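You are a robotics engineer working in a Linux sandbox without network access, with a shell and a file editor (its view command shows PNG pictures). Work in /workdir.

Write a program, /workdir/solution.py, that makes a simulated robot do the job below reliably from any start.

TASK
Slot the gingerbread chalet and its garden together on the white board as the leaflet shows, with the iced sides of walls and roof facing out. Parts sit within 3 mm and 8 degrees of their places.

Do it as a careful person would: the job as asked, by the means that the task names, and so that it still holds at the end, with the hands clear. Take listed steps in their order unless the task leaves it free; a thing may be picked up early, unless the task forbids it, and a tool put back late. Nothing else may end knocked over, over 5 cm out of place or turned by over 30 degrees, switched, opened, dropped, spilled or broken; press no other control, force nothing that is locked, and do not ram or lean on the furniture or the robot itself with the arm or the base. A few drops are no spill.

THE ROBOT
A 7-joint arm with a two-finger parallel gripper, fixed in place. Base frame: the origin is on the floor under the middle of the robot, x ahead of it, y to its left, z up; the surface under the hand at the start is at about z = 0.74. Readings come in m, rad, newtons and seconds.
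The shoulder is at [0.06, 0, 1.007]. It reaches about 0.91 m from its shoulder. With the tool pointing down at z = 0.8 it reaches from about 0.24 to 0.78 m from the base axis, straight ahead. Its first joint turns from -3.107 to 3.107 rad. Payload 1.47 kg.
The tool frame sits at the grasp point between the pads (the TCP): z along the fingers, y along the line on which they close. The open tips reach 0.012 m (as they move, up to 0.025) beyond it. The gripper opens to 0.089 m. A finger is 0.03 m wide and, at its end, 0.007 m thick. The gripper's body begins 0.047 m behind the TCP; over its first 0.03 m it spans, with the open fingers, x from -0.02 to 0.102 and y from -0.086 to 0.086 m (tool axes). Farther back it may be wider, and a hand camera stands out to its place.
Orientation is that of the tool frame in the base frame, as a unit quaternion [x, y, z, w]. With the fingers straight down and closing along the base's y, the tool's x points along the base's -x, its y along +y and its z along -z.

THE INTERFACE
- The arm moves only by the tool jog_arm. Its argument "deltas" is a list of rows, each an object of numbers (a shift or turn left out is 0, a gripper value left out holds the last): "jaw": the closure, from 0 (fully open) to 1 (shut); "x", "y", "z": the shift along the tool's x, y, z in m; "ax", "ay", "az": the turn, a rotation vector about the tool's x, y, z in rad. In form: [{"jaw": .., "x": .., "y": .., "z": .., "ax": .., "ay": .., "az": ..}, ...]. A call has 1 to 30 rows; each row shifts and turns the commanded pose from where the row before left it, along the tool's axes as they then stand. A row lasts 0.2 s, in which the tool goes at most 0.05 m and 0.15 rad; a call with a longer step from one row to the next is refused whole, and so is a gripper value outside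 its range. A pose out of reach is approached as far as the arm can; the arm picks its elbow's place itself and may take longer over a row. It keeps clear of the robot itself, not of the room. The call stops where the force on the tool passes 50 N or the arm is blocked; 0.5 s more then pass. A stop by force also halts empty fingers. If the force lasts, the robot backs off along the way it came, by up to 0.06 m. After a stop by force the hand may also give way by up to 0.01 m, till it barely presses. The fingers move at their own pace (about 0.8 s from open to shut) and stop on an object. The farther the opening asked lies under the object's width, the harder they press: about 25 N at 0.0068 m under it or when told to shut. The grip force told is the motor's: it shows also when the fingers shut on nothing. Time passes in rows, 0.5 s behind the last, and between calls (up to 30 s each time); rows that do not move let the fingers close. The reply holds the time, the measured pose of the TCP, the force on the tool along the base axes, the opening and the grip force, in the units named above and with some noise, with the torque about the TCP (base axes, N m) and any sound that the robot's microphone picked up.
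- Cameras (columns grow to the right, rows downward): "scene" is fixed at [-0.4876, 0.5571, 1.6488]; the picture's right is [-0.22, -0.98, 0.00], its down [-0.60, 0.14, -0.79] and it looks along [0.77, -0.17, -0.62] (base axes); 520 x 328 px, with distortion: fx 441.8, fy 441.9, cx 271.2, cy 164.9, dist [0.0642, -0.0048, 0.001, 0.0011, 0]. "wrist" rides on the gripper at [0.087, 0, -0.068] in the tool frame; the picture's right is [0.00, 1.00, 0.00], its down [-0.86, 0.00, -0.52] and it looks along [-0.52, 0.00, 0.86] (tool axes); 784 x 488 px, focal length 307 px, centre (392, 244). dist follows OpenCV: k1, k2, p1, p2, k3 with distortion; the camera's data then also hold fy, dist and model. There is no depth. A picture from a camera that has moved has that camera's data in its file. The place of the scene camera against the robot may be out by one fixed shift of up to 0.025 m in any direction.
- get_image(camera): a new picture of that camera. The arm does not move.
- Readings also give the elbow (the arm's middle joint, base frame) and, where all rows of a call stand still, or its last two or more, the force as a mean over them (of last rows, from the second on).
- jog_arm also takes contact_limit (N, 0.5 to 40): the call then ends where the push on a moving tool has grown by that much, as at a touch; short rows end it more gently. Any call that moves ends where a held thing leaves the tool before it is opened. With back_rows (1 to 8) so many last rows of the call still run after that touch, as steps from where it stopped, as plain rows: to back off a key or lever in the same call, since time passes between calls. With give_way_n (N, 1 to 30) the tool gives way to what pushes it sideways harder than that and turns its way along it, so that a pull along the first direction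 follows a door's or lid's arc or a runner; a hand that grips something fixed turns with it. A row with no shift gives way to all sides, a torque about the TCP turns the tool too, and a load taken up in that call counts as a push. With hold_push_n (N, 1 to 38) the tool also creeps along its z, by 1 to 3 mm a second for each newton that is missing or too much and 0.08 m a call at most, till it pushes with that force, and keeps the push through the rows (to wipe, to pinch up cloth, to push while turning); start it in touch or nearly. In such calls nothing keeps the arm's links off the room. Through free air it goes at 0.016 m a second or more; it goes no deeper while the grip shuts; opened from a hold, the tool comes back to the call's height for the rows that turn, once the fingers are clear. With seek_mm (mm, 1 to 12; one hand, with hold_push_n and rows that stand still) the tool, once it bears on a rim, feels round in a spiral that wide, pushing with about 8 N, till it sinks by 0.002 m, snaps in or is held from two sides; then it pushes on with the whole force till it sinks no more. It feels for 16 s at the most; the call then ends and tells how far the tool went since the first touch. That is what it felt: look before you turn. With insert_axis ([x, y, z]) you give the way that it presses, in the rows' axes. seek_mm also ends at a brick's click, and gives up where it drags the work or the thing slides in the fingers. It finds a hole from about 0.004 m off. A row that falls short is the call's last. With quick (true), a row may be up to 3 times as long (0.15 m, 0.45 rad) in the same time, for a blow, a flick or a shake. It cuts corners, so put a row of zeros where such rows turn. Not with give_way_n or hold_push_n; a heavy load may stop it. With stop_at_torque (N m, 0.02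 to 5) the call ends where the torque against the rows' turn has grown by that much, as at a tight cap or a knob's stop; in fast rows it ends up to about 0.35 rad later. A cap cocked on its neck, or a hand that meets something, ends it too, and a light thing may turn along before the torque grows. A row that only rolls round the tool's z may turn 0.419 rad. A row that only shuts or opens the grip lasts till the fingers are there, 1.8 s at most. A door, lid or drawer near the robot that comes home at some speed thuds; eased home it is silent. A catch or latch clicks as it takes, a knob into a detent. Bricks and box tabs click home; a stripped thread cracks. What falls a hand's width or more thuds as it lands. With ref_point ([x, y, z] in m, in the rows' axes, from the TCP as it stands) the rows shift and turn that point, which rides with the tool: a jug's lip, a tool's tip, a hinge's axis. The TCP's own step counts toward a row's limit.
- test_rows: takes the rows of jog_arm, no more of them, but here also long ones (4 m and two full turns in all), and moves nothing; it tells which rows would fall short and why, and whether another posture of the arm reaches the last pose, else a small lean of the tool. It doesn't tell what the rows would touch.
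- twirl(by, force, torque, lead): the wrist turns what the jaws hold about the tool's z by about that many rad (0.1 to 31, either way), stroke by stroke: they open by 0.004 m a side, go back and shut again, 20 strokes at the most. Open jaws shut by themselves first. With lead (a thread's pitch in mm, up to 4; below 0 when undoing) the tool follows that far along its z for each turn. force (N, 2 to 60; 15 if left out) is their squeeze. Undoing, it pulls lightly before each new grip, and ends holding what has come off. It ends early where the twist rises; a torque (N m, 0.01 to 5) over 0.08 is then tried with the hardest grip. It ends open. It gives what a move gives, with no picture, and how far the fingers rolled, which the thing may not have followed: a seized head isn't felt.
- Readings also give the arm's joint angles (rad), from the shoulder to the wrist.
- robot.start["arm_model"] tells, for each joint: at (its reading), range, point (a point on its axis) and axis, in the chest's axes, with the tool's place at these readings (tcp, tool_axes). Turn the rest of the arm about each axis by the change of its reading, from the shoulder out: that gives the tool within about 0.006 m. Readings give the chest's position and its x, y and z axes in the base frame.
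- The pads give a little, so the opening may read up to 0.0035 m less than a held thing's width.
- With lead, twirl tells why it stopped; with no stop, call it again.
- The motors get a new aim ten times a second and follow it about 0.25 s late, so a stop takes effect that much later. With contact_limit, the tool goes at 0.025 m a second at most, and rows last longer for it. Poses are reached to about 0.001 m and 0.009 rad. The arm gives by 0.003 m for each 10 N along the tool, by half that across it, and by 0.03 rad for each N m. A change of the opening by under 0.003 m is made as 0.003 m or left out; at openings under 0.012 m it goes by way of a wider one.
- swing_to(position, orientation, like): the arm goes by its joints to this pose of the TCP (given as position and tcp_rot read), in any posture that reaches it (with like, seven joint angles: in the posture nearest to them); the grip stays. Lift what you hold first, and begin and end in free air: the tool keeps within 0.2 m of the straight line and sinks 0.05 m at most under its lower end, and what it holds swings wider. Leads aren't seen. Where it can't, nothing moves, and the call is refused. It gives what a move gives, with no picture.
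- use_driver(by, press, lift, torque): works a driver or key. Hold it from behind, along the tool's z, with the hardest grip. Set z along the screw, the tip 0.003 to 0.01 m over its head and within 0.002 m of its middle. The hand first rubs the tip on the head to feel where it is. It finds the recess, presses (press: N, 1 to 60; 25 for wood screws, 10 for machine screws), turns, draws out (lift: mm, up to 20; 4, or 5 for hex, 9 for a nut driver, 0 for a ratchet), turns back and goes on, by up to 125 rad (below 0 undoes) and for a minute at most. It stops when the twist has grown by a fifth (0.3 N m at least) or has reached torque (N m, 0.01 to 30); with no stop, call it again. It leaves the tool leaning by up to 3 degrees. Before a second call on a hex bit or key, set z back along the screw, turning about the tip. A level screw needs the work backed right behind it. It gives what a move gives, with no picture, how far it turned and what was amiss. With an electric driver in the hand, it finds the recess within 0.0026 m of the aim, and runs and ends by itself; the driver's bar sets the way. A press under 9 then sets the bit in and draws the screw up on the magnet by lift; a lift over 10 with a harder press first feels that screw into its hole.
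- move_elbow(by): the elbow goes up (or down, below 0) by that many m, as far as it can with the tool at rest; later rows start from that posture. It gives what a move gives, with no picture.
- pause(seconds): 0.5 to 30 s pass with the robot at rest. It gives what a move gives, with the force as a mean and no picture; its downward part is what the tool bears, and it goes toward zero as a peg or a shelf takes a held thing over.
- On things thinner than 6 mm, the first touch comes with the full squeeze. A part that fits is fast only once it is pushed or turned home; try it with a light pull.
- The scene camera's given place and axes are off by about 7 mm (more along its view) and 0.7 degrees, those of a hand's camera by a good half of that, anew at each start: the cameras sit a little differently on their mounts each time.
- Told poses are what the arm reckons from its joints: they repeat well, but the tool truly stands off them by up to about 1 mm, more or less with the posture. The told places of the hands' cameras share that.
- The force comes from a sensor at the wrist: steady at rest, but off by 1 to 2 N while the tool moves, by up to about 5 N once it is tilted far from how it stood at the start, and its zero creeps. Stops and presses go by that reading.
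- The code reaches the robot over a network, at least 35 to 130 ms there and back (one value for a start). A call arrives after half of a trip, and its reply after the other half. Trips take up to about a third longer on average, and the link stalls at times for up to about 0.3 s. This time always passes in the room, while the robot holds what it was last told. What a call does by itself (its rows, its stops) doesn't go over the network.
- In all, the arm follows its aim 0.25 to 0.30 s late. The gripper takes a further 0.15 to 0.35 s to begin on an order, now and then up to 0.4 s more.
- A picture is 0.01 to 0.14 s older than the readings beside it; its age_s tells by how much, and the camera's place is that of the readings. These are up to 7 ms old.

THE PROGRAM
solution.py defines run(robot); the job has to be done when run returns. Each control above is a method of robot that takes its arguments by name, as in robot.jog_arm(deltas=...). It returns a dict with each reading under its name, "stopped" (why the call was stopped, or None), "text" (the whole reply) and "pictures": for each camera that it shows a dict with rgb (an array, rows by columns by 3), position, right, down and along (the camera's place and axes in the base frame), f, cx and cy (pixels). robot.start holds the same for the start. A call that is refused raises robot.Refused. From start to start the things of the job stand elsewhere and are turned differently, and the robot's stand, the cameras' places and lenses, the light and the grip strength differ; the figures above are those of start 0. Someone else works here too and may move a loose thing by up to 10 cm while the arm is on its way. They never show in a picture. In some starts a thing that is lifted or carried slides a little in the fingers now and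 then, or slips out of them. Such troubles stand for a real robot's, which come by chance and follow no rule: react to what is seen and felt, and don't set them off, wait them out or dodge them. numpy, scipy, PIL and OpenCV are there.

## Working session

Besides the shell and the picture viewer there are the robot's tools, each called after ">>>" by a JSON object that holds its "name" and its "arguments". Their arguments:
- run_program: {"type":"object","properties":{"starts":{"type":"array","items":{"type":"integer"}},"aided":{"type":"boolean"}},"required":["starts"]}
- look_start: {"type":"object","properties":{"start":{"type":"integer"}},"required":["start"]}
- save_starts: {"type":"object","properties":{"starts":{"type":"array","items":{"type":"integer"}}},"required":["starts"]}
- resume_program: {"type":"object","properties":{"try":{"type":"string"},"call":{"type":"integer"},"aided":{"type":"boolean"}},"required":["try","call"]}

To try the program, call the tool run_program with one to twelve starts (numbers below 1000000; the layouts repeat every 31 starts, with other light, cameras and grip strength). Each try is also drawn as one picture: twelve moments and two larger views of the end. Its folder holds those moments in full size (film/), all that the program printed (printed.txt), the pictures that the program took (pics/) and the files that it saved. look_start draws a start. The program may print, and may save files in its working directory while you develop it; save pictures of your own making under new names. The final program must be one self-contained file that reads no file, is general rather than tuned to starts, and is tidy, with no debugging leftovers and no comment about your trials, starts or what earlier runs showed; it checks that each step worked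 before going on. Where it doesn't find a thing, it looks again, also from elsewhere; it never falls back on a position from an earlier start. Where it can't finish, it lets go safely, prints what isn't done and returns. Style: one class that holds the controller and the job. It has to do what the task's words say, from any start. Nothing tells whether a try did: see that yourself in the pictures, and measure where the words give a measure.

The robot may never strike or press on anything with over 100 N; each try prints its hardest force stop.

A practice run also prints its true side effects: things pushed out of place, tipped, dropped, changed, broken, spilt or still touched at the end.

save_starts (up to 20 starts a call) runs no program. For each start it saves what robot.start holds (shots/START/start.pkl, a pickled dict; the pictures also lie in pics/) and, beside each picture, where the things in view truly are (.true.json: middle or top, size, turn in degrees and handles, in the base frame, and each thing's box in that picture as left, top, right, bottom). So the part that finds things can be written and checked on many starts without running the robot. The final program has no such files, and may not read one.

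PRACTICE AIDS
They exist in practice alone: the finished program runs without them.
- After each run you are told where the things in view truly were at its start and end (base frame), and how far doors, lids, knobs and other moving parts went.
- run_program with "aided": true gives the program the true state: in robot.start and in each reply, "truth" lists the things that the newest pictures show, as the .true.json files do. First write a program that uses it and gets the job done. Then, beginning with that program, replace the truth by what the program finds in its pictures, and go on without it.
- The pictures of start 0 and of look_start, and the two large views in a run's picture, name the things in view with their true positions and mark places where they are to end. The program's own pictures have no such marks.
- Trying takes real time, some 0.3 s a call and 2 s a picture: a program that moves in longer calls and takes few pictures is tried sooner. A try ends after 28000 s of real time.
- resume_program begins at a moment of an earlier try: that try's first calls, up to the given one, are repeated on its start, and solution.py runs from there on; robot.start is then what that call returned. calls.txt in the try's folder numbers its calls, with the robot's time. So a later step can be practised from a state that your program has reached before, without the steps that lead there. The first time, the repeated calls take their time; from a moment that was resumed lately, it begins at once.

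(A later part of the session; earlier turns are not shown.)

```bash
cd /workdir && cat src/40_job.py
```

```text
    # ------------------------------------------------------------------ handling

    def clasp(self, part, width):
        """Closes on a part just hard enough to carry it, since all the parts are soft.

        The fingers land a little differently each time, so they try again rather than ask for more.
        Walls and gables, and a fir from edge to edge, give least; they get the most patience."""
        way, edgewise = HANDLING[part.kind], part.kind in FIRS and width > 2 * HANDLING[part.kind].width
        pinch, firm, patience, stride = ((0.7 * MM, 1.5, 3, 0.5 * MM) if edgewise else
                                         (way.pinch, 2.6, 9, MM) if part.kind in ICED else (way.pinch, 1.9, 1, MM))
        weak, least = 0, 0.75 * min(way.width, width)
        for _ in range(24):
            self.set_jaw(width - pinch)
            self.log('clasp', self.opening * 1000, self.squeeze, self.force)  #DEV
            if self.squeeze > 7:
                width += 0.2 * MM
            elif self.squeeze > (firm if weak < 7 else min(firm, 1.9)):
                return
            elif self.squeeze < 0.35 * min(firm, 1.9) and width > way.width + MM:
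                width -= stride
            else:
                weak += 1
                width -= 0.3 * MM * (weak > patience)
            self.set_jaw(width + 2 * ROOM)
            if width < least:
                break
        raise Astray(part)

    def check_hold(self):
        if self.held is not None and (self.squeeze < 0.8 or self.reply["stopped"]):
            self.rest()
            self.log('hold?', self.opening * 1000, self.squeeze)  #DEV
            if self.squeeze < 0.8:
                raise Trouble(f"the {self.held.kind} slipped out of the fingers")

    def overlap(self, part, M, axis):
        """How far the hand at this pose has to go along the axis to be past the part."""
        return (cloud([part]) @ axis).max() - (hand_corners(M, self.opening) @ axis).min()

    def pick(self, take):
        """Takes a part after measuring it from above and again from close by."""
        part, axis = take.part, take.axis
        goal = part.pose @ inv(take.grip)
        self.mind_posture()
        self.set_jaw(take.width + 2 * ROOM)
        over = self.overlap(part, goal, axis) + 0.02
        over, out = (max(over, SLANT), SLANT) if axis[2] < 0.95 else (over, 0.018)
        self.travel(shifted(goal, axis * over))
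        views = []
        for close in (False, True):
            views.append(self.look())
            if not self.track(part, views if part.kind in SMALL else views[-1:]) and (close or axis[2] > 0.95):
                raise Astray(part)
            self.log('  pick', self.versus(part))  #DEV
            goal = part.pose @ inv(take.grip)
            self.descend(shifted(goal, axis * 3 * MM) if close else within_reach(shifted(goal, axis * over)), part)
        if self.creep(goal, -axis, 1.5) > 0.5 * MM:
            self.move(shifted(self.aim, axis * 1.5 * MM))
        self.clasp(part, take.width)
        self.grip = squared(inv(self.tool) @ part.pose, part.kind)
        self.origin = thing_of(part.kind, part.pose, part.base, part.base and inv(part.base.pose) @ part.pose)
        if part.kind in LONG and not self.fallen(part):
            self.vacant.append(part.pose)
        self.held, self.held_width, part.base, part.seat = part, take.width, None, None
        if not self.move(within_reach(shifted(self.aim, axis * out)), step=0.004, limit=5):
            self.check_hold()
            raise Trouble(f"the {part.kind} does not come free")
        self.check_hold()

    def insert(self, plan):
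        """Feels the held part into its seat, shifted or turned a little each time that it stays on the rim."""
        part, way = self.held, HANDLING[self.held.kind]

        def above(height):
            return lifted(frame, height) @ plan.turn @ inv(self.grip)

        def measure(first=False, touched=False):
            self.check_hold()
            view = self.look()
            self.measure_grip(view, first, touched)
            found = self.measure_seat(view, part.kind, plan.base, plan.seat)
            self.log('  held', self.versus(part), 'board', self.versus(plan.base), 'to go', untwist(inv(found @ plan.turn) @ part.pose) * 1000)  #DEV
            return found

        frame, rim = plan.base.pose @ plan.seat, way.entry
        self.travel(above(rim + 0.025))
        frame = measure(first=True)
        self.descend(above(rim + 0.018))
        grip = self.grip
        for nudge in NUDGES:
            frame = measure(touched=nudge.any())
            axis, across = frame[:3, 2], self.tool[:3, 1]
            frame = shifted(frame, nudge[:2] @ [np.cross(axis, across), across]) @ pose(R=rot(0, 0, nudge[2]))
            self.descend(above(rim + 0.004))
            self.creep(above(plan.short - 2.5 * MM), -axis, *((1.0, 2 * MM) if part.kind in SMALL else (1.6, 3.5 * MM)))
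            reckoned, frame = part.pose, measure(touched=True)
            height = max((inv(frame) @ M)[2, 3] for M in (reckoned, part.pose))
            self.log('  DOWN', part.kind, nudge * 1000, height * 1000, 'short', plan.short * 1000)  #DEV
            if height < max(way.guided, plan.short + 0.7 * MM):
                return axis
            rim = min(way.entry, height + 0.003)
            self.move(shifted(self.aim, axis * (rim + 0.008 - height)), step=0.004)
            if norm(rotvec(inv(grip) @ self.grip)) > 0.2:
                break
        raise Trouble(f"the {part.kind} does not go in")

    def release(self, axis):
        """Opens the fingers a little and draws them back; a plank first slides down between them."""
        part, width = self.held, max(self.held_width, self.opening)
        for room in (1.5 * MM, 7 * MM)[part.kind != "plank":]:
            self.set_jaw(width + room)
        self.held = None
        self.move(within_reach(shifted(self.aim, axis * max(0.05, self.overlap(part, self.tool, axis) + 0.012))),
                  step=0.01, settle=1)

    def press(self, part, frame, height):
        """Pushes a part down its seat with the closed fingertips; returns how high it felt in the end."""
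        self.set_jaw(0.0)
        axis, top = frame[:3, 2], lifted(frame, part.shape.points[:, 2].max() + tip_length(0.0))
        goals = [top @ pose(R=downward(turn) @ rot(0, pitch, 0)) for turn in (0, PI) for pitch in (0, -0.2, 0.2)]
        goal = min(goals, key=lambda M: strain(M) + norm(rotvec(inv(self.tool) @ M)))
        start = shifted(goal, axis * (height + 0.004))
        self.travel(shifted(start, axis * 0.02))
        self.descend(shifted(start, axis * 0.02))
        self.descend(start)
        felt = self.creep(shifted(goal, -axis * 4.5 * MM), -axis, 2.5) - 4.5 * MM
        self.log('  PRESSED', felt * 1000)  #DEV
        self.move(within_reach(shifted(self.aim, axis * 0.04)), step=0.01, settle=1)
        return felt

    def secure(self, part):
        """Checks that a part which was let go is down in its seat, and presses it down if in doubt."""
        view = self.look()
        frame = self.measure_seat(view, part.kind, part.base, part.seat)
        if self.sits(part, frame, [view], 0.72, 1.8 * MM):
            return
        way = HANDLING[part.kind]
        height = max(way.guided, way.short) + 3 * MM
        for _ in range(3):
            height = self.press(part, frame, height)
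            if -4 * MM < height < 1.5 * MM:
                return
            if height < 0:
                break
        part.base, part.seat, part.pose = None, None, lifted(frame, max(height, 0.0))
        if height < 0 or part.kind in SMALL or part.kind in LONG:
            raise Astray(part)
        raise Trouble(f"the {part.kind} sticks above its seat")

    def place(self, plan):
        """Puts the held part on its seat; it stays in the hand if the board or rack has to be found again."""
        part = self.held
        try:
            axis = self.insert(plan)
        except Astray:
            self.relocate(plan.base)
            axis = self.insert(plan)
        self.release(axis)
        part.pose = plan.base.pose @ plan.seat @ plan.turn
        if part.kind in SMALL and plan.base is not self.board:
            self.relocate(part)
        else:
            part.base, part.seat = plan.base, plan.seat @ plan.turn
            self.secure(part)

    def set_down(self, M):
        """Lowers the held part onto the table at this pose and lets it go."""
        part, goal = self.held, M @ inv(self.grip)
        self.travel(goal)
        self.descend(shifted(goal, UP * 0.02))
        self.creep(shifted(goal, -UP * 3 * MM), -UP, 0.5)
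        self.release(UP)
        part.pose = M

    def put_back(self):
        """Returns the held part to its slot, or lays it on a free spot if it was loose or did not go back before."""
        part, origin = self.held, self.origin
        if origin.base is not None:
            slot = Record(base=origin.base, seat=origin.seat, turn=np.eye(4), short=0.0)
            origin.base = None if part.kind in RESTS else origin.base
            return self.place(slot)
        lying = resting(part.kind, np.eye(3) if part.kind in LONG else origin.pose[:3, :3]).pose
        places = [origin.pose] + [spot @ lying for spot in self.spots(part)] * int(part.kind in RESTS)
        self.set_down(min(places, key=lambda M: self.room_to_lay(part, M, [M @ inv(self.grip)], self.opening)))

    def drag(self, part):
        """Slides a lying part, with the closed fingertips on its top, to where it is easier to take."""
        shift = self.plan_drag(part)
        self.log('DRAG', shift)  #DEV
        if shift is None:
            return False
        self.mind_posture()
        self.set_jaw(0.0)
        for measured in (False, True):
            touch = self.fingering(part, shift)
            if touch is None:
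                raise Trouble(f"the {part.kind} is out of reach")
            self.travel(lifted(touch, -SLANT))
            self.descend(lifted(touch, -SLANT))
            if not measured and not self.track(part, [self.look()]):
                raise Astray(part)
        self.descend(lifted(shifted(touch, UP * 4 * MM), -6 * MM))
        self.descend(shifted(touch, UP * 5 * MM))
        count = int(np.ceil(norm(shift) / 0.02))
        for _ in range(count):
            self.creep(shifted(self.aim, UP * -14 * MM), -UP, 2.5)
            self.move(shifted(self.aim, shift / count), step=0.005)
            part.pose = shifted(part.pose, shift / count)
            if not self.move(shifted(self.aim, UP * 2 * MM)):
                break
        self.move(within_reach(shifted(self.aim, UP * 0.05)), step=0.02)
        self.relocate(part)
        return True

    def stop_over(self, part, anyway=False):
        """Lifts a part out to a free spot, where it can be taken properly."""
        plan = self.plan_stopover(part, anyway)
        self.log('STOPOVER', plan and (plan[0].cost, plan[0].crowding, plan[0].width, plan[0].axis, plan[1][:3, 3]))  #DEV
        if plan:
            self.pick(plan[0])
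            self.set_down(plan[1])
            self.relocate(part)
        return plan is not None

    def turn_over(self, plank):
        """Lays a plank that is face down on a free spot, face up."""
        plan = self.plan_turnover(plank) if plank.face_down else None
        self.log('TURNOVER', plan and (plan[0].cost, plan[0].crowding, plan[1][:3, 3]))  #DEV
        if plan:
            take, spot = plan
            path = turning_path(spot)
            self.pick(take)
            self.travel(path[0])
            self.descend(shifted(path[0], UP * 0.01))
            self.move(*path, step=0.005, turn=0.04, limit=8)
            self.release(UP)
            plank.pose = spot
            self.relocate(plank)
        return plan is not None

    def park(self, part):
        """Stands a loose part in a free slot of a rack."""
        plan = self.plan_parking(part)
        if plan:
            self.carry(plan)
        return plan is not None

    def move_aside(self, part):
        return (part.kind in SMALL and self.park(part)) or self.stop_over(part, anyway=True)

    # ------------------------------------------------------------------ the job

    def steps_left(self):
        """The steps of the leaflet that are not done, each with its seats that are still empty."""
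        for name, kind, seats in STEPS:
            taken = [t.seat[:3, 3] for t in self.things if t.kind == kind and t.base and t.base is self.board]
            empty = [place for place in seats if all(norm(place[:3, 3] - other) > MM for other in taken)]
            if empty:
                yield Record(name=name, kind=kind, seats=empty)

    def open_seats(self, kind):
        """The seats that parts of this kind are to fill next."""
        return next((step.seats for step in self.steps_left() if step.kind == kind), [])

    def fallen(self, part):
        """Whether a big part is neither in a rack nor flat and face up on the table."""
        if part.kind in LONG:
            return part.face_down or part.pose[2, 3] > self.table + 3 * MM
        return part.base is None and part.kind not in SMALL

    def carry(self, plan):
        self.log('PLAN', plan.take.part.kind, plan.cost, plan.short * 1000, untwist(plan.take.grip), plan.base.kind)  #DEV
        self.pick(plan.take)
        self.place(plan)

    def advance(self, kind):
        """Puts a part of this kind on its seat, or makes way for that; a fallen part comes first."""
        parts = [t for t in self.things if t.kind == kind and t.base is not self.board]
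        if self.lost_house() or not parts:
            self.sweep()
            if self.lost_house() or not any(t.kind == kind and t.base is not self.board for t in self.things):
                raise Lost("board" if self.lost_house() else kind)
            return
        if kind == "plank" and any(self.park(small) for place in self.open_seats(kind)
                                   for small in self.small_ones_by(thing_of(kind, self.board.pose @ place), 0.035)):
            return
        parts = [part for part in parts if self.fallen(part)] or parts
        plan = cheapest(self.plan_onward(part) for part in parts
                        if self.fallen(part) or not self.small_ones_by(part, 3 * MM))
        remedies = [(remedy, small) for part in parts if not self.fallen(part)
                    for small in self.small_ones_by(part, 0.04) for remedy in (self.park, self.stop_over)]
        for part in parts:
            flat = kind in LONG and not self.fallen(part)
            ways = (self.drag, self.stop_over) if flat else (self.turn_over, self.stop_over, self.drag)
            remedies += [(remedy, part) for remedy in ways if part.base is None]
        if plan is None:
            remedies += [(self.move_aside, other) for part in parts for other in self.neighbours(part)]
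        if (plan is None or plan.cost > 11) and any(remedy(part) for remedy, part in remedies):
            return
        if plan is None:
            raise Astray(parts[0])
        self.carry(plan)

    def recover(self, trouble):
        """Empties the hand after a step that went wrong and looks for what is no longer where it was."""
        print(trouble)
        self.log('TROUBLE', trouble)  #DEV
        self.rest()
        part = self.held
        if part is not None and self.squeeze > 0.8:
            self.put_back()
            for doubtful in () if isinstance(trouble, Astray) else self.inspect():
                self.mend(doubtful)
        elif part is not None:
            self.held = None
            self.back_off()
            self.relocate(part)
        else:
            self.back_off()
        if isinstance(trouble, Astray):
            self.relocate(trouble.thing)

    def back_off(self):
        """Draws the empty fingers back along themselves, and shuts them far enough to leave the camera a free view."""
        if self.tool[2, 3] < self.table + 0.2:
            self.move(within_reach(self.aim @ pose(-0.04 * UP)), step=0.01)
        self.move(within_reach(shifted(self.aim, UP * max(0.0, self.safe_height(self.aim) - self.aim[2, 3]))))
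        self.set_jaw(0.012)

    def persist(self, action, finished):
        """Repeats an action until the work is finished, recovering from what goes wrong; False if it never is."""
        troubles, trouble = 0, None
        for _ in range(20):
            try:
                if trouble is not None:
                    self.recover(trouble)
                trouble = None
                self.checkpoint()  #DEV
                if finished():
                    return True
                action()
            except (Trouble, self.robot.Refused) as raised:
                troubles, trouble = troubles + (4 if isinstance(raised, Lost) else 1), raised
                if troubles > 6:
                    print(trouble)
                    break
        return False

    def next_step(self):
        return next((step.name for step in self.steps_left()), None)

    def assemble(self):
        """Takes the steps in their order, going back to one that came undone; True once all are done."""
        for _ in range(3 * len(STEPS)):
            step = next(self.steps_left(), None)
            if step is None or not self.persist(lambda: self.advance(step.kind), lambda: self.next_step() != step.name):
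                break
        return self.next_step() is None

    def inspect(self):
        """Looks at the chalet from all sides; returns the parts that do not show in their seats.

        The icing of the roof has edges enough to pass for a chimney, so that has to show its colours too."""
        views = self.close_views(apply(self.board.pose, [0, -0.01, 0.04]))
        self.track(self.board, views)

        def shows(part):
            self.log('  share', part.kind, colour_share(part, views, without(self.things, [part])))  #DEV
            return (self.sits(part, self.board.pose @ part.seat, views, 0.55, 3.5 * MM)
                    and (part.kind != "chimney" or colour_share(part, views, without(self.things, [part])) > 0.47))

        return [part for part in self.group(self.board)[:-1] if part.kind not in ICED and not shows(part)]

    def mend(self, part):
        """Sees to a part that did not show in its seat.

        The roof may pass for the chimney from above, and half a fir for both by touch; these get a second look."""
        self.set_jaw(0.012)
        self.look_at(middle(part), 0.17, PI, 0.0)
        self.secure(part)
        if part.kind in ("chimney", "white_fir") and any(doubtful is part for doubtful in self.inspect()):
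            part.base, part.seat = None, None
            raise Astray(part)

    def finish(self):
        """Checks the finished work and mends it; True if all is well in the end."""
        doubtful = []
        if not self.persist(lambda: doubtful.append(self.inspect()), lambda: bool(doubtful)):
            return False
        parts = doubtful[0]
        return self.persist(lambda: self.mend(parts.pop()), lambda: not parts) and self.assemble()

    def let_go(self):
        """Lays down what is still held and lifts the hand clear."""
        with contextlib.suppress(Trouble, self.robot.Refused):
            if self.held is not None:
                self.put_back()
        with contextlib.suppress(Trouble, self.robot.Refused):
            if self.held is not None and self.squeeze > 0.8:
                self.creep(shifted(self.aim, UP * (self.table - self.aim[2, 3])), -UP, 1.0)
                self.release(UP)
            self.back_off()

    def build(self):
        self.take_posture()
        self.set_jaw(0.012)
        done = self.persist(self.survey, lambda: self.surveyed) and self.assemble() and self.finish()
        self.let_go()
        print("done" if done else "not done: " + (", ".join(step.name for step in self.steps_left()) or "final check"))

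    def checkpoint(self):  #DEV
        __import__('pickle').dump({k: v for k, v in vars(self).items() if k not in ('robot', 'reply')}, open(f'state{self.reply["t"]:07.1f}.pkl', 'wb'))  #DEV


def run(robot):
    ChaletBuilder(robot).build()
```

```bash
cd /workdir && cat src/20_look.py
```

```text
    # ------------------------------------------------------------------ seeing

    @staticmethod
    def told_camera(picture):
        u, _, v = np.linalg.svd(np.c_[picture["right"], picture["down"], picture["along"]])
        return pose(picture["position"], u @ v)

    def look(self):
        reply = self.robot.get_image(camera="wrist")
        self.truth = reply.get('truth')  #DEV
        picture = reply["pictures"]["wrist"]
        self.note_tool(self.told_camera(picture) @ inv(self.mount))
        view = make_view(picture, self.tool @ self.mount @ self.mount_error, self.tool, self.opening)
        if self.white is None:
            self.white = white_of(view)
        self.shots = getattr(self, 'shots', 0) + 1  #DEV
        __import__('pickle').dump(dict(rgb=view.rgb, f=view.f, cx=view.centre[0], cy=view.centre[1], camera=view.camera, tool=self.tool, opening=self.opening, white=self.white, truth=self.truth, things=[(t.kind, t.pose, t is self.held, t.base and t.base.kind) for t in self.things]), open(f'view{self.shots:03d}.pkl', 'wb'))  #DEV
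        self.log('view', self.shots)  #DEV
        return read_colours(view, self.white)

    def look_at(self, point, distance, turn, tilt):
        """A view of the point from that far; tilt 0 keeps the tool upright, more tilt looks further outward."""
        while True:
            R = downward(azimuth(point) + turn) @ rot(0, tilt, 0)
            goal = within_reach(pose(point - distance * R @ self.mount[:3, 2] - R @ self.mount[:3, 3], R))
            if tilt < 0.15 or cramp(goal) < 0.3:
                break
            tilt -= 0.1
        self.mind_posture()
        self.travel(goal, roughly=True)
        return self.look()

    def close_views(self, point):
        """Views of a place from all four sides, as far as the arm gets there."""
        return [self.look_at(point, 0.27, turn, tilt)
                for turn, tilt in ((PI / 2, 0.05), (PI, 0.0), (PI, 1.0), (1.5 * PI, 0.05))]

    def group(self, thing):
        """The thing with all that is slotted together with it; the rack or board comes last."""
        root = thing.base or thing
        return [t for t in self.things if t.base is root] + [root]

    def lost_house(self):
        """The board and what is built on it, as long as they are missing."""
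        return next((group for group in self.missing if group[-1] is self.board), [])

    def wanted(self):
        """The missing groups; no part is looked for while the house is missing."""
        return [self.lost_house()] if self.lost_house() else list(self.missing)

    def shift(self, things, change):
        for thing in things:
            thing.pose = change @ thing.pose

    def board_sightings(self):
        """Rough places of the board, from the fixed camera and then from a sweep of the wrist camera."""
        for az in (None, -1.0, -0.3, 0.4, 1.1, 1.8):
            if az is None:
                picture = self.robot.get_image(camera="scene")["pictures"]["scene"]
                view = make_view(picture, self.told_camera(picture))
            else:
                view = self.look_at(polar(az, 0.45, self.table), 0.45, PI, 0.45)
            for score, frame in detect([resting("board")], [read_colours(view, white_of(view))],
                                       polar(0, 0, self.table), 0.75, [], 4, 0.01)[:2]:
                if score > LEAST_MERIT["board"]:
                    yield np.r_[frame[:2, 3], self.table]

    def find_board(self):
        """Looks at the board from above and tells its front from its back by the slots."""
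        layout = [resting("board")]
        for place in self.board_sightings():
            for distance, turn in ((0.30, PI), (0.36, PI / 2)):
                self.white = None
                view = self.look_at(place, distance, turn, 0.2)
                for score, frame in detect(layout, [view], place, 0.15, [], 3, 0.01)[:1]:
                    ways = [frame @ layout[0].pose @ pose(R=rot(0, 0, yaw)) for yaw in (0, PI)]
                    self.log('board', score, [round(slot_darkness(M, view), 2) for M in ways])  #DEV
                    if score > LEAST_MERIT["board"]:
                        self.board = thing_of("board", max(ways, key=lambda M: slot_darkness(M, view)))
                        self.things = [self.board]
                        return view
        raise Trouble("the board is not in sight")

    def calibrate(self, views):
        """Finds how the camera really sits on the hand from the views that show the board."""
        sightings = []
        for view in views:
            fit = fit_edges([self.board], self.board.pose, [view], [0.012] * 3 + [0.02] * 3,
                            [0.02, 0.014, 0.007, 0.003, MM])
            fit = fit_edges(moved([self.board], fit.change), fit.frame, [view], [0.02] * 3 + [0.05] * 3, [MM, MM])
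            fit.seen = inv(view.camera) @ fit.frame
            if fit.count > 120 and fit.support > 0.6:
                sightings.append((view.camera, fit))
        if len(sightings) < 4:
            raise Trouble("too few views show the board")
        error, board, misfit = hand_eye(sightings, self.board.pose)
        self.log('calibrated', untwist(error) * 1000, misfit)  #DEV
        if np.median(misfit) > 2.5:
            raise Trouble("the views of the board disagree")
        self.mount_error = self.mount_error @ error
        for view in views:
            view.camera = view.camera @ error
        self.board.pose = board
        self.table = board[2, 3] - 16.5 * MM

    def survey(self):
        """Calibrates the camera and finds all the parts."""
        views = [self.find_board()]
        centre = self.board.pose[:3, 3]
        az = azimuth(centre)
        for point, distance, turn, tilt in ((centre, 0.24, 1.5 * PI, 0.0),
                                            (polar(az - 0.4, 0.52, self.table), 0.38, 1.5 * PI, 0.45),
                                            (polar(az - 0.75, 0.50, self.table), 0.38, PI, 0.55),
                                            (centre, 0.24, PI / 2, 0.45),
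                                            (polar(az + 0.35, 0.52, self.table), 0.38, PI / 2, 0.45),
                                            (polar(az + 0.65, 0.48, self.table), 0.38, PI, 0.55),
                                            (polar(az - 0.1, 0.60, self.table), 0.38, PI, 0.7)):
            views.append(self.look_at(point, distance, turn, tilt))
        self.calibrate(views)
        self.missing = [new_group(kind) for kind in KIT]
        self.search(views, centre, 0.65, first=True)
        self.sweep()
        self.read_icing(self.things, views)
        self.surveyed = True
        for t in self.things: self.log(t.kind, middle(t), self.versus(t))  #DEV

    def candidates(self, group, views, centre, radius):
        """Where the views suggest that a missing group is: (merit, its things), the best first."""
        kind, found = group[-1].kind, []
        rise = 3 * MM if kind in SMALL else 0.0
        keep = 4 if len(group) > 1 else 14 if radius > 0.2 else 6
        for layout in layouts(group):
            for score, frame in detect(layout, views, np.r_[centre[:2], self.table + rise], radius, self.things,
                                       keep, 1.5 * MM + 1.5 * rise):
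                things = moved(layout, frame)
                if not any(t.kind == kind and norm(middle(t) - middle(things[-1])) < 0.028 for t in self.things):
                    found.append((score / LEAST_MERIT[kind], things))
        return sorted(found, key=lambda entry: -entry[0])

    def adopt(self, group, things):
        """Counts a missing group as found where these things were seen."""
        self.shift(group, things[-1].pose @ inv(group[-1].pose))
        self.things += group
        self.missing = without(self.missing, [group])

    def free_slots(self, kind):
        """The racks, each with its slots in which a part of this kind could be stood."""
        for rack in (t for t in self.things if t.kind == ("fir_rack" if kind in FIRS else "wall_rack")):
            slots = PARKING if kind in SMALL else [seat(*at) for part, *at in RACKS[rack.kind] if part == kind]
            yield rack, [s for s in slots if all(norm(t.seat[:3, 3] - s[:3, 3]) > 0.03 for t in self.group(rack)[:-1])]

    def find_part(self, part, views, place, radius):
        """How sure the views are of a missing part near a place, and the part there; it may have slid into a slot."""
        bases = [*self.free_slots(part.kind), (self.board, self.open_seats(part.kind))] if self.surveyed else []
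        slots = [(base, s @ pose([along * MM, 0, 0])) for base, seats in bases for s in seats
                 for along in (range(-20, 21, 4) if part.kind in SMALL and base is not self.board else [0])
                 if norm(level(apply(base.pose, s[:3, 3]) - place)) < radius + 0.03]
        score, things = detect_loose(part.kind, views, place, radius, self.things, [base.pose @ s for base, s in slots])
        part.base, part.seat = None, None
        if score > 1:
            part.face_down = part.kind == "plank" and not icing_on(things[0], 1, views, self.things)[1]
            self.log('  face down', part.face_down, getattr(icing_on, 'last', 0))  #DEV
            for base, s in slots:
                off = inv(base.pose @ s) @ things[0].pose
                if base is not self.board and norm(off[:3, 3]) < 3 * MM and off[2, 2] > 0.99:
                    part.base, part.seat = base, s @ off
                elif norm(off[:3, 3]) < 2.2 * MM and off[2, 2] > 0.997 and not part.face_down:
                    part.base, part.seat = base, s
        return score, things

    def confirm(self, group, place, radius):
        """Looks closely about a place, and again at what shows there off the middle; True if the group is found."""
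        root = group[-1]
        for last in (False, True):
            place = np.r_[place[:2], self.table]
            points = cloud(self.things + self.lost_house())
            top = points[norm(level(points - place)) < 0.05, 2].max(initial=self.table)
            views = self.close_views(place + UP * max(0.02, top - self.table - 0.04))
            if root.kind in HANDLING:
                score, things = self.find_part(root, views, place, radius)
            else:
                score, things = (self.candidates(group, views, place, radius) + [(0.0, None)])[0]
            self.log('  confirm', root.kind, score, things and middle(things[-1]), things and things[-1].pose[2, :3], things and self.versus(things[-1]), root.base and root.base.kind)  #DEV
            centred = last or score < 0.4 or norm(level(middle(things[-1]) - place)) < 0.04
            if score > 1 and (centred or root.kind not in SMALL):
                self.adopt(group, things)
                self.read_icing([root], views)
                return True
            if centred:
                return False
            place, radius = middle(things[-1]), 0.04

    def search(self, views, centre, radius, first=False):
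        """Searches the views for the missing things; all but clear first sightings of big things get a closer look."""
        for group in self.wanted():
            kind, tried = group[-1].kind, []
            for score, things in self.candidates(group, views, centre, radius):
                place = middle(things[-1])
                if score < 0.35 or len(tried) >= (3 if first else 1):
                    break
                if any(norm(place - other) < 0.04 for other in tried):
                    continue
                self.log('search', kind, score, place)  #DEV
                tried.append(place)
                if first and score > 1.25 and kind not in SMALL:
                    self.adopt(group, things)
                    break
                if self.confirm(group, place, 0.06):
                    break

    def sweep(self):
        """Looks over the whole table, piece by piece, and then all round the house, as long as something is missing."""
        az = azimuth(self.board.pose[:3, 3])
        for offset, (radius, tilt) in itertools.product((-0.4, 0.1, -0.9, 0.6, 1.1, -1.4), ((0.7, 0.9), (0.36, 0.3))):
            if self.missing:
                point = polar(np.clip(az + offset, -1.7, 1.7), radius, self.table)
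                self.search([self.look_at(point, 0.33, PI + side, tilt) for side in (-0.4, 0.4)], point, 0.3)
        for x, y in ((0, -0.07), (0.1, 0.025), (0, 0.12), (-0.1, 0.025)):
            for group in self.wanted():
                self.confirm(group, apply(self.board.pose, [x, y, 0]), 0.12)

    def read_icing(self, parts, views):
        """Turns each wall and gable in the rack, as it is known, so that its iced face is on its -y side."""
        unread = [t for t in parts if t.kind in ICED and t.base is not self.board]
        for aside in (None, 0.09, -0.09):
            if aside is not None and unread:
                rack = (unread[0].base or unread[0]).pose
                turn = (np.arctan2(rack[1, 1], rack[0, 1]) - azimuth(rack[:3, 3]) - PI / 2) % PI + PI / 2
                views = [self.look_at(apply(rack, [aside, 0, 0.02]), 0.3, turn, -0.15)]
            for part in list(unread):
                side = iced_side(part, views, without(self.things, [part]))
                self.log('icing', part.kind, side, [(icing_on(part, s, views, without(self.things, [part]))[0], round(float(getattr(icing_on, 'last', 0)), 1)) for s in (-1, 1)])  #DEV
                if side:
                    part.pose = part.pose @ pose(R=rot(0, 0, PI * (side > 0)))
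                    unread = without(unread, [part])

    def track(self, thing, views):
        """Refines where a thing is, with its group; False if the views don't show it near there.

        In the hand's shadow colours fade, and edges alone have to do."""
        group = self.group(thing)
        kind, others, frame = group[-1].kind, without(self.things, group), pose(middle(group[-1]))
        rise = 0.2 * MM if kind in SMALL else 0.7 * MM
        for reach, margin in ((5 * MM, 0.0), (14 * MM, 0.1)):
            fit = fit_edges(group, frame, views, [reach / 2, reach / 2, rise, 0.003, 0.003, 6 * reach],
                            [reach, reach / 2, 2 * MM, MM], others)
            if kind in LEAST_SUPPORT:
                there = fit.count > 60 and fit.support > LEAST_SUPPORT[kind] + margin
            else:
                shown = [discounting(view, others) for view in views]
                coloured = merit(moved(group, fit.change), shown, others, fit) > 0.4 * LEAST_MERIT[kind]
                there = fit.support > (0.6 if coloured else 0.73) + margin
            self.log('track', kind, untwist(inv(frame) @ fit.frame) * 1000, fit.count, fit.support, there)  #DEV
            if there:
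                self.shift(group, fit.change)
                return True
        return False

    def relocate(self, thing):
        """Counts a thing that is no longer where it was as missing and looks for it."""
        group = self.group(thing)
        self.things = without(self.things, group)
        group = next((lost for lost in self.missing if lost[-1] is group[-1]), group)
        self.missing = without(self.missing, [group]) + [group]
        if not self.confirm(group, middle(group[-1]), 0.15):
            self.sweep()
        if self.lost_house():
            raise Lost("board")

    def measure_grip(self, view, first, touched):
        """Refines how the held part sits in the fingers: it may have slid down, or turned where it touched something.

        A flat part shows only edge on, where a turn looks like a slide; no turn is looked for then."""
        part, others = self.held, without(self.things, [self.held])
        hanging = rot(0, np.arctan2(-self.tool[2, 0], -self.tool[2, 2]), 0)
        frame = self.tool @ pose(UP * (tip_length(self.opening) - 0.008), hanging)
        roll = 0.04 if part.kind == "toadstool" else 0.006
        pitch = 0.04 if part.kind in SMALL and touched else 0.004 if part.kind in FIRS else 0.015
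        turns = (0, -0.1, 0.1) if touched and part.kind not in ICED + FIRS else (0,)

        def fit(z, turn, spread):
            start = frame @ twist([0, 0, z, 0, turn, 0])
            model = thing_of(part.kind, start @ inv(frame) @ self.tool @ self.grip)
            found = fit_edges([model], start, [view], spread, [2 * MM, MM, MM], others)
            slide = np.abs(untwist(inv(frame) @ found.frame)) @ [20, 0, 10, 0, 0, 0]
            found.pose, found.score, found.slide = found.change @ model.pose, found.support + found.crosswise, slide
            return found

        best = fit(0, 0, [0.6 * MM, 0.7 * MM, 0.4 * MM, roll, pitch, 0.008] if first
                   else [0.2 * MM, 0.3 * MM, MM, roll, pitch, 0.004])
        self.log('grip', untwist(inv(frame) @ best.frame) * 1000, best.count, best.support, best.crosswise, best.swell * 1000)  #DEV
        if best.score < 1.55:
            loosely = [0.6 * MM, 0.7 * MM, 3 * MM, roll, 0.05 if len(turns) > 1 else pitch, 0.008]
            slid = max((fit(z * MM, turn, loosely) for z in range(-8, 21, 4) for turn in turns),
                       key=lambda f: f.score - f.slide)
            self.log('  slid?', untwist(inv(frame) @ slid.frame) * 1000, slid.support, slid.crosswise, slid.swell * 1000, slid.score - slid.slide > best.score + 0.2)  #DEV
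            if slid.score - slid.slide > best.score + 0.2:
                best = slid
        part.pose, self.grip = best.pose, inv(self.tool) @ best.pose

    def measure_seat(self, view, kind, base, place):
        """Where a seat of the board or rack is, going by the parts that carry a part of this kind."""
        if not self.track(base, [view]):
            raise Astray(base)
        frame = base.pose @ place
        carriers = [t for t in self.things if t.base is base and t.kind == HANDLING[kind].carrier
                    and norm(t.pose[:3, 3] - frame[:3, 3]) < 0.11]
        if not carriers:
            return frame
        fit = fit_edges(carriers, frame, [view], [0.5 * MM] * 3 + [0.004] * 3, [1.5 * MM, MM],
                        without(self.things, carriers))
        self.log('anchor', untwist(inv(frame) @ fit.frame) * 1000, fit.count, fit.support)  #DEV
        return fit.frame

    def sits(self, part, frame, views, support, allowance):
        """Whether the views show a part down in its seat at this frame."""
        way, others = HANDLING[part.kind], without(self.things, [part])
        starts = [lifted(frame, height) for height in np.arange(0, max(way.guided, way.short) + 5 * MM, 3 * MM)]
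        fits = [fit_edges([thing_of(part.kind, M)], M, views, [MM, MM, 2 * MM, 0.03, 0.03, 0.015],
                          [3 * MM, 2 * MM, MM], others) for M in starts]
        fit = max(fits, key=lambda f: f.support - 10 * abs((inv(frame) @ f.frame)[2, 3]))
        self.log('  misfit', part.kind, untwist(inv(frame) @ fit.frame) * 1000, fit.count, [round(float(f.support), 2) for f in fits], self.versus(thing_of(part.kind, frame)))  #DEV
        off = untwist(inv(frame) @ fit.frame)
        return fit.support > support and off[2] < allowance and norm(off[3:5]) < allowance / 0.045
```

```bash
cd /workdir && cat src/10_motion.py; cat t16.py; cat t8.py; ls runs | tail -30; ls runs/038_start206 | head
```

```text
SHOULDER = np.array([0.06, 0.0, 1.007])
TABLE_GUESS = 0.74
STRAIGHT = 0.645
ROOM = 4.5 * MM
SLANT = 0.06
SCATTER = 0.4 * MM


def azimuth(p):
    return np.arctan2(p[1] - SHOULDER[1], p[0] - SHOULDER[0])


def radius_of(p):
    return norm(level(p - SHOULDER))


def polar(az, radius, z):
    return np.array([SHOULDER[0] + radius * np.cos(az), SHOULDER[1] + radius * np.sin(az), z])


def lean_and_heading(R):
    """Splits tool axes into a lean (rotation vector) and the heading of the upright tool."""
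    axis = np.array([R[1, 2], -R[0, 2], 0.0])
    lean = unit(axis) * np.arctan2(norm(axis), -R[2, 2])
    x = rot(-lean) @ R[:3, 0]
    return lean, np.arctan2(-x[1], -x[0])


def winding(M):
    """The heading counted from the outward direction; the last joint is centred at pi."""
    return (lean_and_heading(M)[1] - azimuth(M[:3, 3])) % (2 * PI)


def stretch(M):
    """Distance from the shoulder to the wrist at this tool pose; the arm is straight at 0.65."""
    flange = M[:3, 3] - 0.247 * M[:3, 2] - SHOULDER
    along = flange @ M[:3, 2]
    return np.hypot(along, norm(flange - along * M[:3, 2]) - 0.076)


def within_reach(M):
    """The pose, drawn toward the robot as far as the arm needs."""
    while stretch(M) > STRAIGHT - 5 * MM and radius_of(M[:3, 3]) > 0.3:
        M = shifted(M, -2 * MM * unit(level(M[:3, 3] - SHOULDER)))
    return M


def cramp(M):
    """Above zero where the wrist comes too near the robot's body, or so near to straight that it may turn over."""
    flange = M[:3, 3] - 0.247 * M[:3, 2] - SHOULDER
    tilt = np.arctan2(M[:3, 2] @ unit(level(flange)), -M[2, 2])
    out, up = norm(level(flange)) - 0.076 * np.cos(tilt), flange[2] - 0.076 * np.sin(tilt)
    span = np.hypot(out, up)
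    bend = 1.35 + np.arctan2(up, out) - np.arccos(np.clip((span + 0.0347 / span) / 0.7024, -1, 1)) - tilt
    nearest = min(radius_of(p) for p in apply(M, [(0, 0, -0.25), (0.1, 0, -0.07)]))
    return max((0.22 - nearest) / 0.05, (0.3 - bend) / 0.15)


def strain(M):
    """How awkward a tool pose is for the arm; infinite if it is out of reach."""
    if stretch(M) > STRAIGHT:
        return np.inf
    return sum(max(0.0, x) ** 2 for x in ((stretch(M) - 0.61) / 0.025, (abs(winding(M) - PI) - 2.0) / 0.55, cramp(M)))


def trespass(M, area):
    """A cost for a hand that sticks out of the area that is known to be clear."""
    corners = apply(M, list(itertools.product((-0.04, 0.11), (-0.06, 0.06), (-0.06,))))
    return (max(0.0, *(beyond(area, corner) - 0.04 for corner in corners)) / 0.05) ** 2


def cheapest(plans):
    return min(filter(None, plans), key=lambda plan: plan.cost, default=None)


class Trouble(Exception):
    """A step did not work out."""


class Lost(Trouble):
    """A thing does not show anywhere."""

    def __init__(self, kind):
        super().__init__(f"no {kind} is in sight")


class Astray(Trouble):
    """A thing is not where it was."""

    def __init__(self, thing):
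        super().__init__(f"the {thing.kind} is not where it was")
        self.thing = thing


class ChaletBuilder:
    def __init__(self, robot):
        self.robot, self.arm = robot, robot.start["arm_model"]
        self.things, self.board, self.missing, self.vacant = [], None, [], []
        self.held = self.held_width = self.grip = self.origin = None
        self.note(robot.start)
        self.aim, self.doubt = self.tool.copy(), SCATTER ** 2
        self.mount = inv(self.tool) @ self.told_camera(robot.start["pictures"]["wrist"])
        self.mount_error = np.eye(4)
        self.table = TABLE_GUESS
        self.white, self.surveyed = None, False

    # ------------------------------------------------------------------ moving

    def note(self, reply):
        self.reply = reply
        self.note_tool(pose(reply["position"], Rotation.from_quat(reply["tcp_rot"]).as_matrix()))
        self.opening, self.squeeze = reply["opening"], reply["finger_force"]
        self.force = np.array(reply.get("mean force", reply["ft_force"]))
        self.joints = np.array(reply["joint angles"])

    def note_tool(self, M):
        self.tool = M
        if self.held is not None:
            self.held.pose = M @ self.grip

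    def rows(self, path, step, turn):
        """Rows that lead from the commanded pose through the poses of the path, and where each ends."""
        rows, ends, at = [], [], self.aim
        for goal in path:
            shift, spin = goal[:3, 3] - at[:3, 3], rotvec(inv(at) @ goal)
            count = max(1, int(np.ceil(max(norm(shift) / step, norm(spin) / turn) - 1e-6)))
            for _ in range(count):
                rows.append(dict(zip(("x", "y", "z", "ax", "ay", "az"),
                                     map(float, np.r_[shift @ at[:3, :3], spin] / count))))
                at = pose(at[:3, 3] + shift / count, at[:3, :3] @ rot(spin / count))
                ends.append(at)
        return rows, ends

    def move(self, *path, step=0.04, turn=0.14, limit=None, settle=0):
        """Follows the path; False if a touch, a lost part or the arm's reach ended it early."""
        rows, ends = self.rows(path, step, turn)
        length = sum(norm([r["x"], r["y"], r["z"]]) + 0.2 * norm([r["ax"], r["ay"], r["az"]]) for r in rows)
        rows += [{}] * settle
        options = {} if limit is None else dict(contact_limit=float(limit))
        for first in range(0, len(rows), 30):
            self.note(self.robot.jog_arm(deltas=rows[first:first + 30], **options))
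            if self.reply["stopped"] or "out of reach" in self.reply["text"]:
                self.log('EARLY', self.reply["stopped"], [l for l in self.reply["text"].split('\n') if 'reach' in l], self.joints, self.opening * 1000, self.squeeze)  #DEV
                self.aim, self.doubt = self.tool.copy(), MM ** 2
                return False
        self.follow(ends[-1], length)
        return True

    def follow(self, aim, length):
        """Keeps the reckoned command true: it drifts on long ways, while each landing only scatters about it."""
        self.doubt += 4e-6 * length
        gain = self.doubt / (self.doubt + SCATTER ** 2)
        self.aim, self.doubt = aim @ twist(gain * untwist(inv(aim) @ self.tool)), self.doubt * (1 - gain)

    def set_jaw(self, opening):
        self.note(self.robot.jog_arm(deltas=[dict(jaw=float(np.clip(1 - opening / FULL, 0, 1)))]))

    def rest(self):
        self.note(self.robot.pause(seconds=0.5))

    def creep(self, goal, way, limit, leeway=0.0):
        """Goes along the way to the goal in short steps until the push passes the limit; returns what is left.

        At a slanting touch it steps aside, within the leeway, instead of going on."""
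        def left(M):
            return (goal[:3, 3] - M[:3, 3]) @ way

        self.rest()
        free, asides, first = self.force, 0, goal[:3, 3]
        for _ in range(2 * int(left(self.tool) / MM) + 12):
            if norm(self.force - free) > 0.4:
                self.rest()
            load = self.force - free
            push = -load @ way
            side = load + push * way
            self.log('  creep', left(self.tool) * 1000, (goal[:3, 3] - self.tool[:3, 3] - left(self.tool) * way) * 1000, load, self.squeeze, 'm' * ('mean force' in self.reply))  #DEV
            if norm(load) < 0.4:
                free = free + 0.2 * load
            if left(self.tool) < 0.3 * MM:
                break
            aside = shifted(goal, 0.45 * MM * unit(side))
            if asides < 3 and norm(side) > max(0.45, 0.25 * push) and norm(aside[:3, 3] - first) < leeway:
                goal, step, asides = aside, 0.0, asides + 1
            elif push > limit:
                break
            else:
                step, asides = 0.9 * MM, 0
            if not self.move(shifted(goal, way * (step - left(self.aim)))):
                break
        return left(self.tool)

    def hang(self, M):
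        """How far the hand and what it holds reach below the TCP at this pose."""
        points = [hand_corners(M, self.opening)]
        if self.held is not None:
            points.append(apply(M @ self.grip, self.held.shape.points))
        return M[2, 3] - np.vstack(points)[:, 2].min()

    def safe_height(self, goal):
        """The height at which the hand can go from here to the goal over everything on the table."""
        top = cloud(without(self.things + self.lost_house(), [self.held]))[:, 2].max(initial=self.table + 0.105)
        return top + 0.025 + max(self.hang(self.aim), self.hang(goal))

    def route(self, goal, height):
        """Up and round the robot to above the goal; the last joint never passes its stop."""
        start = self.aim
        (lean0, _), (lean1, _) = lean_and_heading(start), lean_and_heading(goal)
        turn0, turn1 = winding(start), winding(goal)
        if abs(self.joints[6]) > PI / 2:
            turn0 = PI - self.joints[6] + wrap(turn0 - PI + self.joints[6])
        a, b = (np.array([azimuth(M[:3, 3]), radius_of(M[:3, 3]), max(M[2, 3], height), turn, *lean])
                for M, turn, lean in ((start, turn0, lean0), (goal, turn1, lean1)))
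        d = b - a
        count = int(np.ceil(max(np.hypot(d[0] * max(a[1], b[1]), norm(d[1:3])) / 0.039,
                                (abs(d[0] + d[3]) + norm(d[4:])) / 0.135, 1)))
        return [within_reach(pose(polar(*s[:3]), rot(s[4:]) @ downward(s[0] + s[3])))
                for s in a + np.linspace(0, 1, count + 1)[:, None] * d]

    def travel(self, goal, roughly=False):
        """Goes over everything to above the goal, by way of the plain posture if the arm's joints run out."""
        for fresh_posture in (False, True):
            if fresh_posture:
                self.take_posture()
            if self.move(*self.route(goal, self.safe_height(goal)), settle=2):
                return
            if self.reply["stopped"]:
                self.check_hold()
                raise Trouble("the arm was stopped on its way")
        if not roughly:
            raise Trouble("the arm does not get there")

    def descend(self, goal, part=None):
        """Goes to a pose that should be free, stopping at a touch, which casts doubt on the place of the part."""
        if self.move(goal, step=0.01, limit=4, settle=1):
            return
        if part is None:
            self.check_hold()
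            raise Trouble("something is in the way")
        part.base, part.seat = None, None
        raise Astray(part)

    def tool_at(self, joints):
        """The tool's pose at these joint angles."""
        M = pose(self.reply["chest position"])
        for point, axis, turn in zip(self.arm["point"], self.arm["axis"], joints - self.arm["at"]):
            M = M @ pose(point, rot(turn * np.array(axis))) @ pose(-np.array(point))
        return M @ pose(self.arm["tcp"], np.transpose(self.arm["tool_axes"]))

    def take_posture(self):
        """Swings the arm, a little at a time and with the hand kept high, to its plain posture with the elbow up."""
        self.move(within_reach(shifted(self.aim, UP * max(0.0, self.table + 0.33 - self.aim[2, 3]))))
        plain = np.array([azimuth(self.tool[:3, 3]), -0.2, 0.0, 1.96, 0.0, 1.39, 0.0])
        shares = np.linspace(0, 1, int(np.abs(plain - self.joints).max() / 0.5) + 2)[1:, None]
        paths = [self.joints + shares * (plain - self.joints) - np.sin(PI * shares) * np.eye(7)[1] * back
                 for back in (0.0, 0.2, 0.4, 0.6)]
        for joints in max(paths, key=lambda path: min(self.table + 0.26, *(self.tool_at(q)[2, 3] for q in path))):
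            goal = self.tool_at(joints)
            with contextlib.suppress(self.robot.Refused):
                self.note(self.robot.swing_to(position=goal[:3, 3].tolist(), like=joints.tolist(),
                                              orientation=Rotation.from_matrix(goal[:3, :3]).as_quat().tolist()))
            self.log('  swung', joints, self.joints, self.tool[:3, 3])  #DEV
        self.aim, self.doubt = self.tool.copy(), MM ** 2
        self.log('POSTURE', self.joints)  #DEV

    def mind_posture(self):
        """Goes back to the plain posture if the elbow or the wrist has wandered far from it."""
        if abs(wrap(self.joints[0] - azimuth(self.tool[:3, 3]))) > 1.0 or self.joints[5] < 0:
            self.take_posture()

    def log(self, *a):  #DEV
        with open('log.txt', 'a') as f:  #DEV
            print(self.reply['t'], *[np.round(x, 2) if isinstance(x, (np.ndarray, float)) else x for x in a], file=f)  #DEV

    def versus(self, thing):  #DEV
        names = dict(wall='side wall', gable='gable', plank='plank', beam='beam', red_fir='red-dot', white_fir='white-dot', chimney='chimney', toadstool='toadstool', board='board')  #DEV
        true = [t for t in self.truth or [] if names.get(thing.kind, '?') in t['name']]  #DEV
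        if not true: return '?'  #DEV
        t = min(true, key=lambda t: norm(middle(thing) - t['centre']))  #DEV
        return f"err {np.round((middle(thing) - t['centre']) * 1000, 1)} tilt {t['tilt']} yaw {t['yaw']}"  #DEV
exec(open('/workdir/t8.py').read().split("if __name__")[0])
def top(b,name,extra=()):
    im=np.full((900,900,3),255,np.uint8)
    def px(p): return np.c_[450-p[:,1]*500, 600-p[:,0]*500].astype(np.int32)
    for r in (.3,.5,.72): cv2.circle(im,(450,570),int(r*500),(200,200,200),1)
    for t in sorted(b.things,key=lambda t:middle(t)[2]):
        h=cv2.convexHull(px(cloud([t])));cv2.polylines(im,[h],True,(0,0,200) if t.kind in SMALL else (60,60,60),1)
        c=px(middle(t)[None])[0]
        if t.base is None: cv2.putText(im,t.kind[:2],tuple(map(int,c)),0,.35,(200,0,0))
    for M in b.vacant: cv2.circle(im,tuple(map(int,px(M[None,:3,3])[0])),4,(0,160,0),-1)
    cv2.putText(im,str(name),(10,130),0,1,(0,0,0))
    return im[100:750]
if __name__=='__main__':
    ims=[]
    for k in map(int,sys.argv[1:]):
        b=scene(k);ims.append(top(b,k))
    mont(ims,2,'v/a.png',1)
# offline planner test on the true layouts
exec(open('/workdir/dev.py').read())
import json
def flatten(p,M):
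    R=M[:3,:3]
    if p.kind not in FIRS or R[2,2]>.9: return M
    for _ in range(5): R=rot(np.sign(R[2,1])*np.cross(R[:,1],UP))@R
    return shifted(resting(p.kind,R).pose,np.r_[apply(M,p.shape.middle)[:2],.74])
class Dry(ChaletBuilder):
    def log(self,*a): pass
    def checkpoint(self): pass
    def sweep(self): pass
    def note_take(self,t):
        M=t.part.pose@inv(t.grip)
        if t.part.kind in LONG and not self.fallen(t.part): self.vacant.append(t.part.pose)
        return (f'/p{np.degrees(np.arccos(-M[2,2])):.0f}' if M[2,2]>-.999 else '')+('/slant' if t.axis[2]<.95 else '')
    def carry(self,p):
        part=p.take.part
        self.line+=('PARK:' if p.base is not self.board else '')+f'{part.kind[:2]} {p.cost:.1f}'+self.note_take(p.take)+' ' if p.cost>3.6 or p.base is not self.board or part.kind in SMALL else self.note_take(p.take)+'.'
        part.base,part.seat=p.base,p.seat@p.turn;part.pose=p.base.pose@part.seat
    def drag(self,part):
        shift=self.plan_drag(part)
        if shift is None: return False
        M=self.fingering(part,shift)
        self.line+=f'DRAG:{part.kind[:2]} {norm(shift)*1000:.0f}/l{np.degrees(np.arccos(-M[2,2])):.0f} ';part.pose=shifted(part.pose,shift);return True
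    def turn_over(self,part):
        p=self.plan_turnover(part) if part.face_down else None
        if p: self.line+=f'TURN {p[0].cost:.1f}+{p[0].crowding:.1f} z{p[1][2,3]:.2f} ';part.pose=p[1];part.face_down=False
        return p is not None
    def pick(self,t): self.lasttake=t;self.moving=t.part;self.line+=f'STOP:{t.part.kind[:2]} {t.cost:.1f}+{t.crowding:.1f}/w{t.width*1000:.0f}'+self.note_take(t)+' '
    def set_down(self,M):
        self.line+=f"laid{np.degrees(np.arccos(min(1,M[2,2]))):.0f} hand{np.degrees(np.arccos(-(M@inv(self.lasttake.grip))[2,2])):.0f} ";self.moving.pose=flatten(self.moving,M);self.moving.base=None
    def relocate(self,p): pass
    def recover(self,t): raise RuntimeError(t)
def dry(th,name):
    b=Dry.__new__(Dry);b.things=th;b.board=th[0];b.table=.74;b.held=None;b.missing=[];b.vacant=[];b.robot=Record(Refused=KeyError);b.line=f'{name}: ';return b
def scene(k):
    t=json.load(open(glob.glob(f'/workdir/shots/{k}/pics/*scene.true.json')[0]))['things']
    th=[]
    for x in with_racks(true_things(t)):
        y=thing_of(x.kind,x.pose);y.tilt=getattr(x,'tilt',0)
        if y.tilt>45:
            lay=layouts([y])[1][0];y.pose=pose(np.r_[x.centre[:2],.74],rot(0,0,np.radians({3:-37,4:-33,7:127,22:12,25:-47,8:152,9:-42}[k%31])))@lay.pose
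        th.append(y)
    for y in th:
        if y.kind in ICED or y.kind.endswith('_fir'):
            y.base=th[-2] if y.kind in ICED else th[-1];y.seat=inv(y.base.pose)@y.pose
    return dry(th,k)
def play(b):
    t0=time.time()
    try:
        r=b.assemble();b.line+='' if r else 'FAIL'
    except RuntimeError as e: b.line+='FAIL '+str(e)
    print(b.line,f'[{time.time()-t0:.0f}s]',flush=True)
if __name__=='__main__':
  for k in map(int,sys.argv[1:]): play(scene(k))
033_start11
033_start2
033_start5
034_start10
034_start11
034_start2
034_start5
035_start10
035_start11
035_start2
035_start5
036_start200
036_start201
036_start202
036_start203
036_start204
036_start205
036_start206
036_start207
036_start208
036_start209
036_start210
036_start211
037_start206
038_start149
038_start154
038_start170
038_start201
038_start206
038_start211
calls.txt
film.png
log.txt
printed.txt
solution.py
state00010.5.pkl
state00107.0.pkl
state00169.0.pkl
state00232.0.pkl
state00362.2.pkl
```

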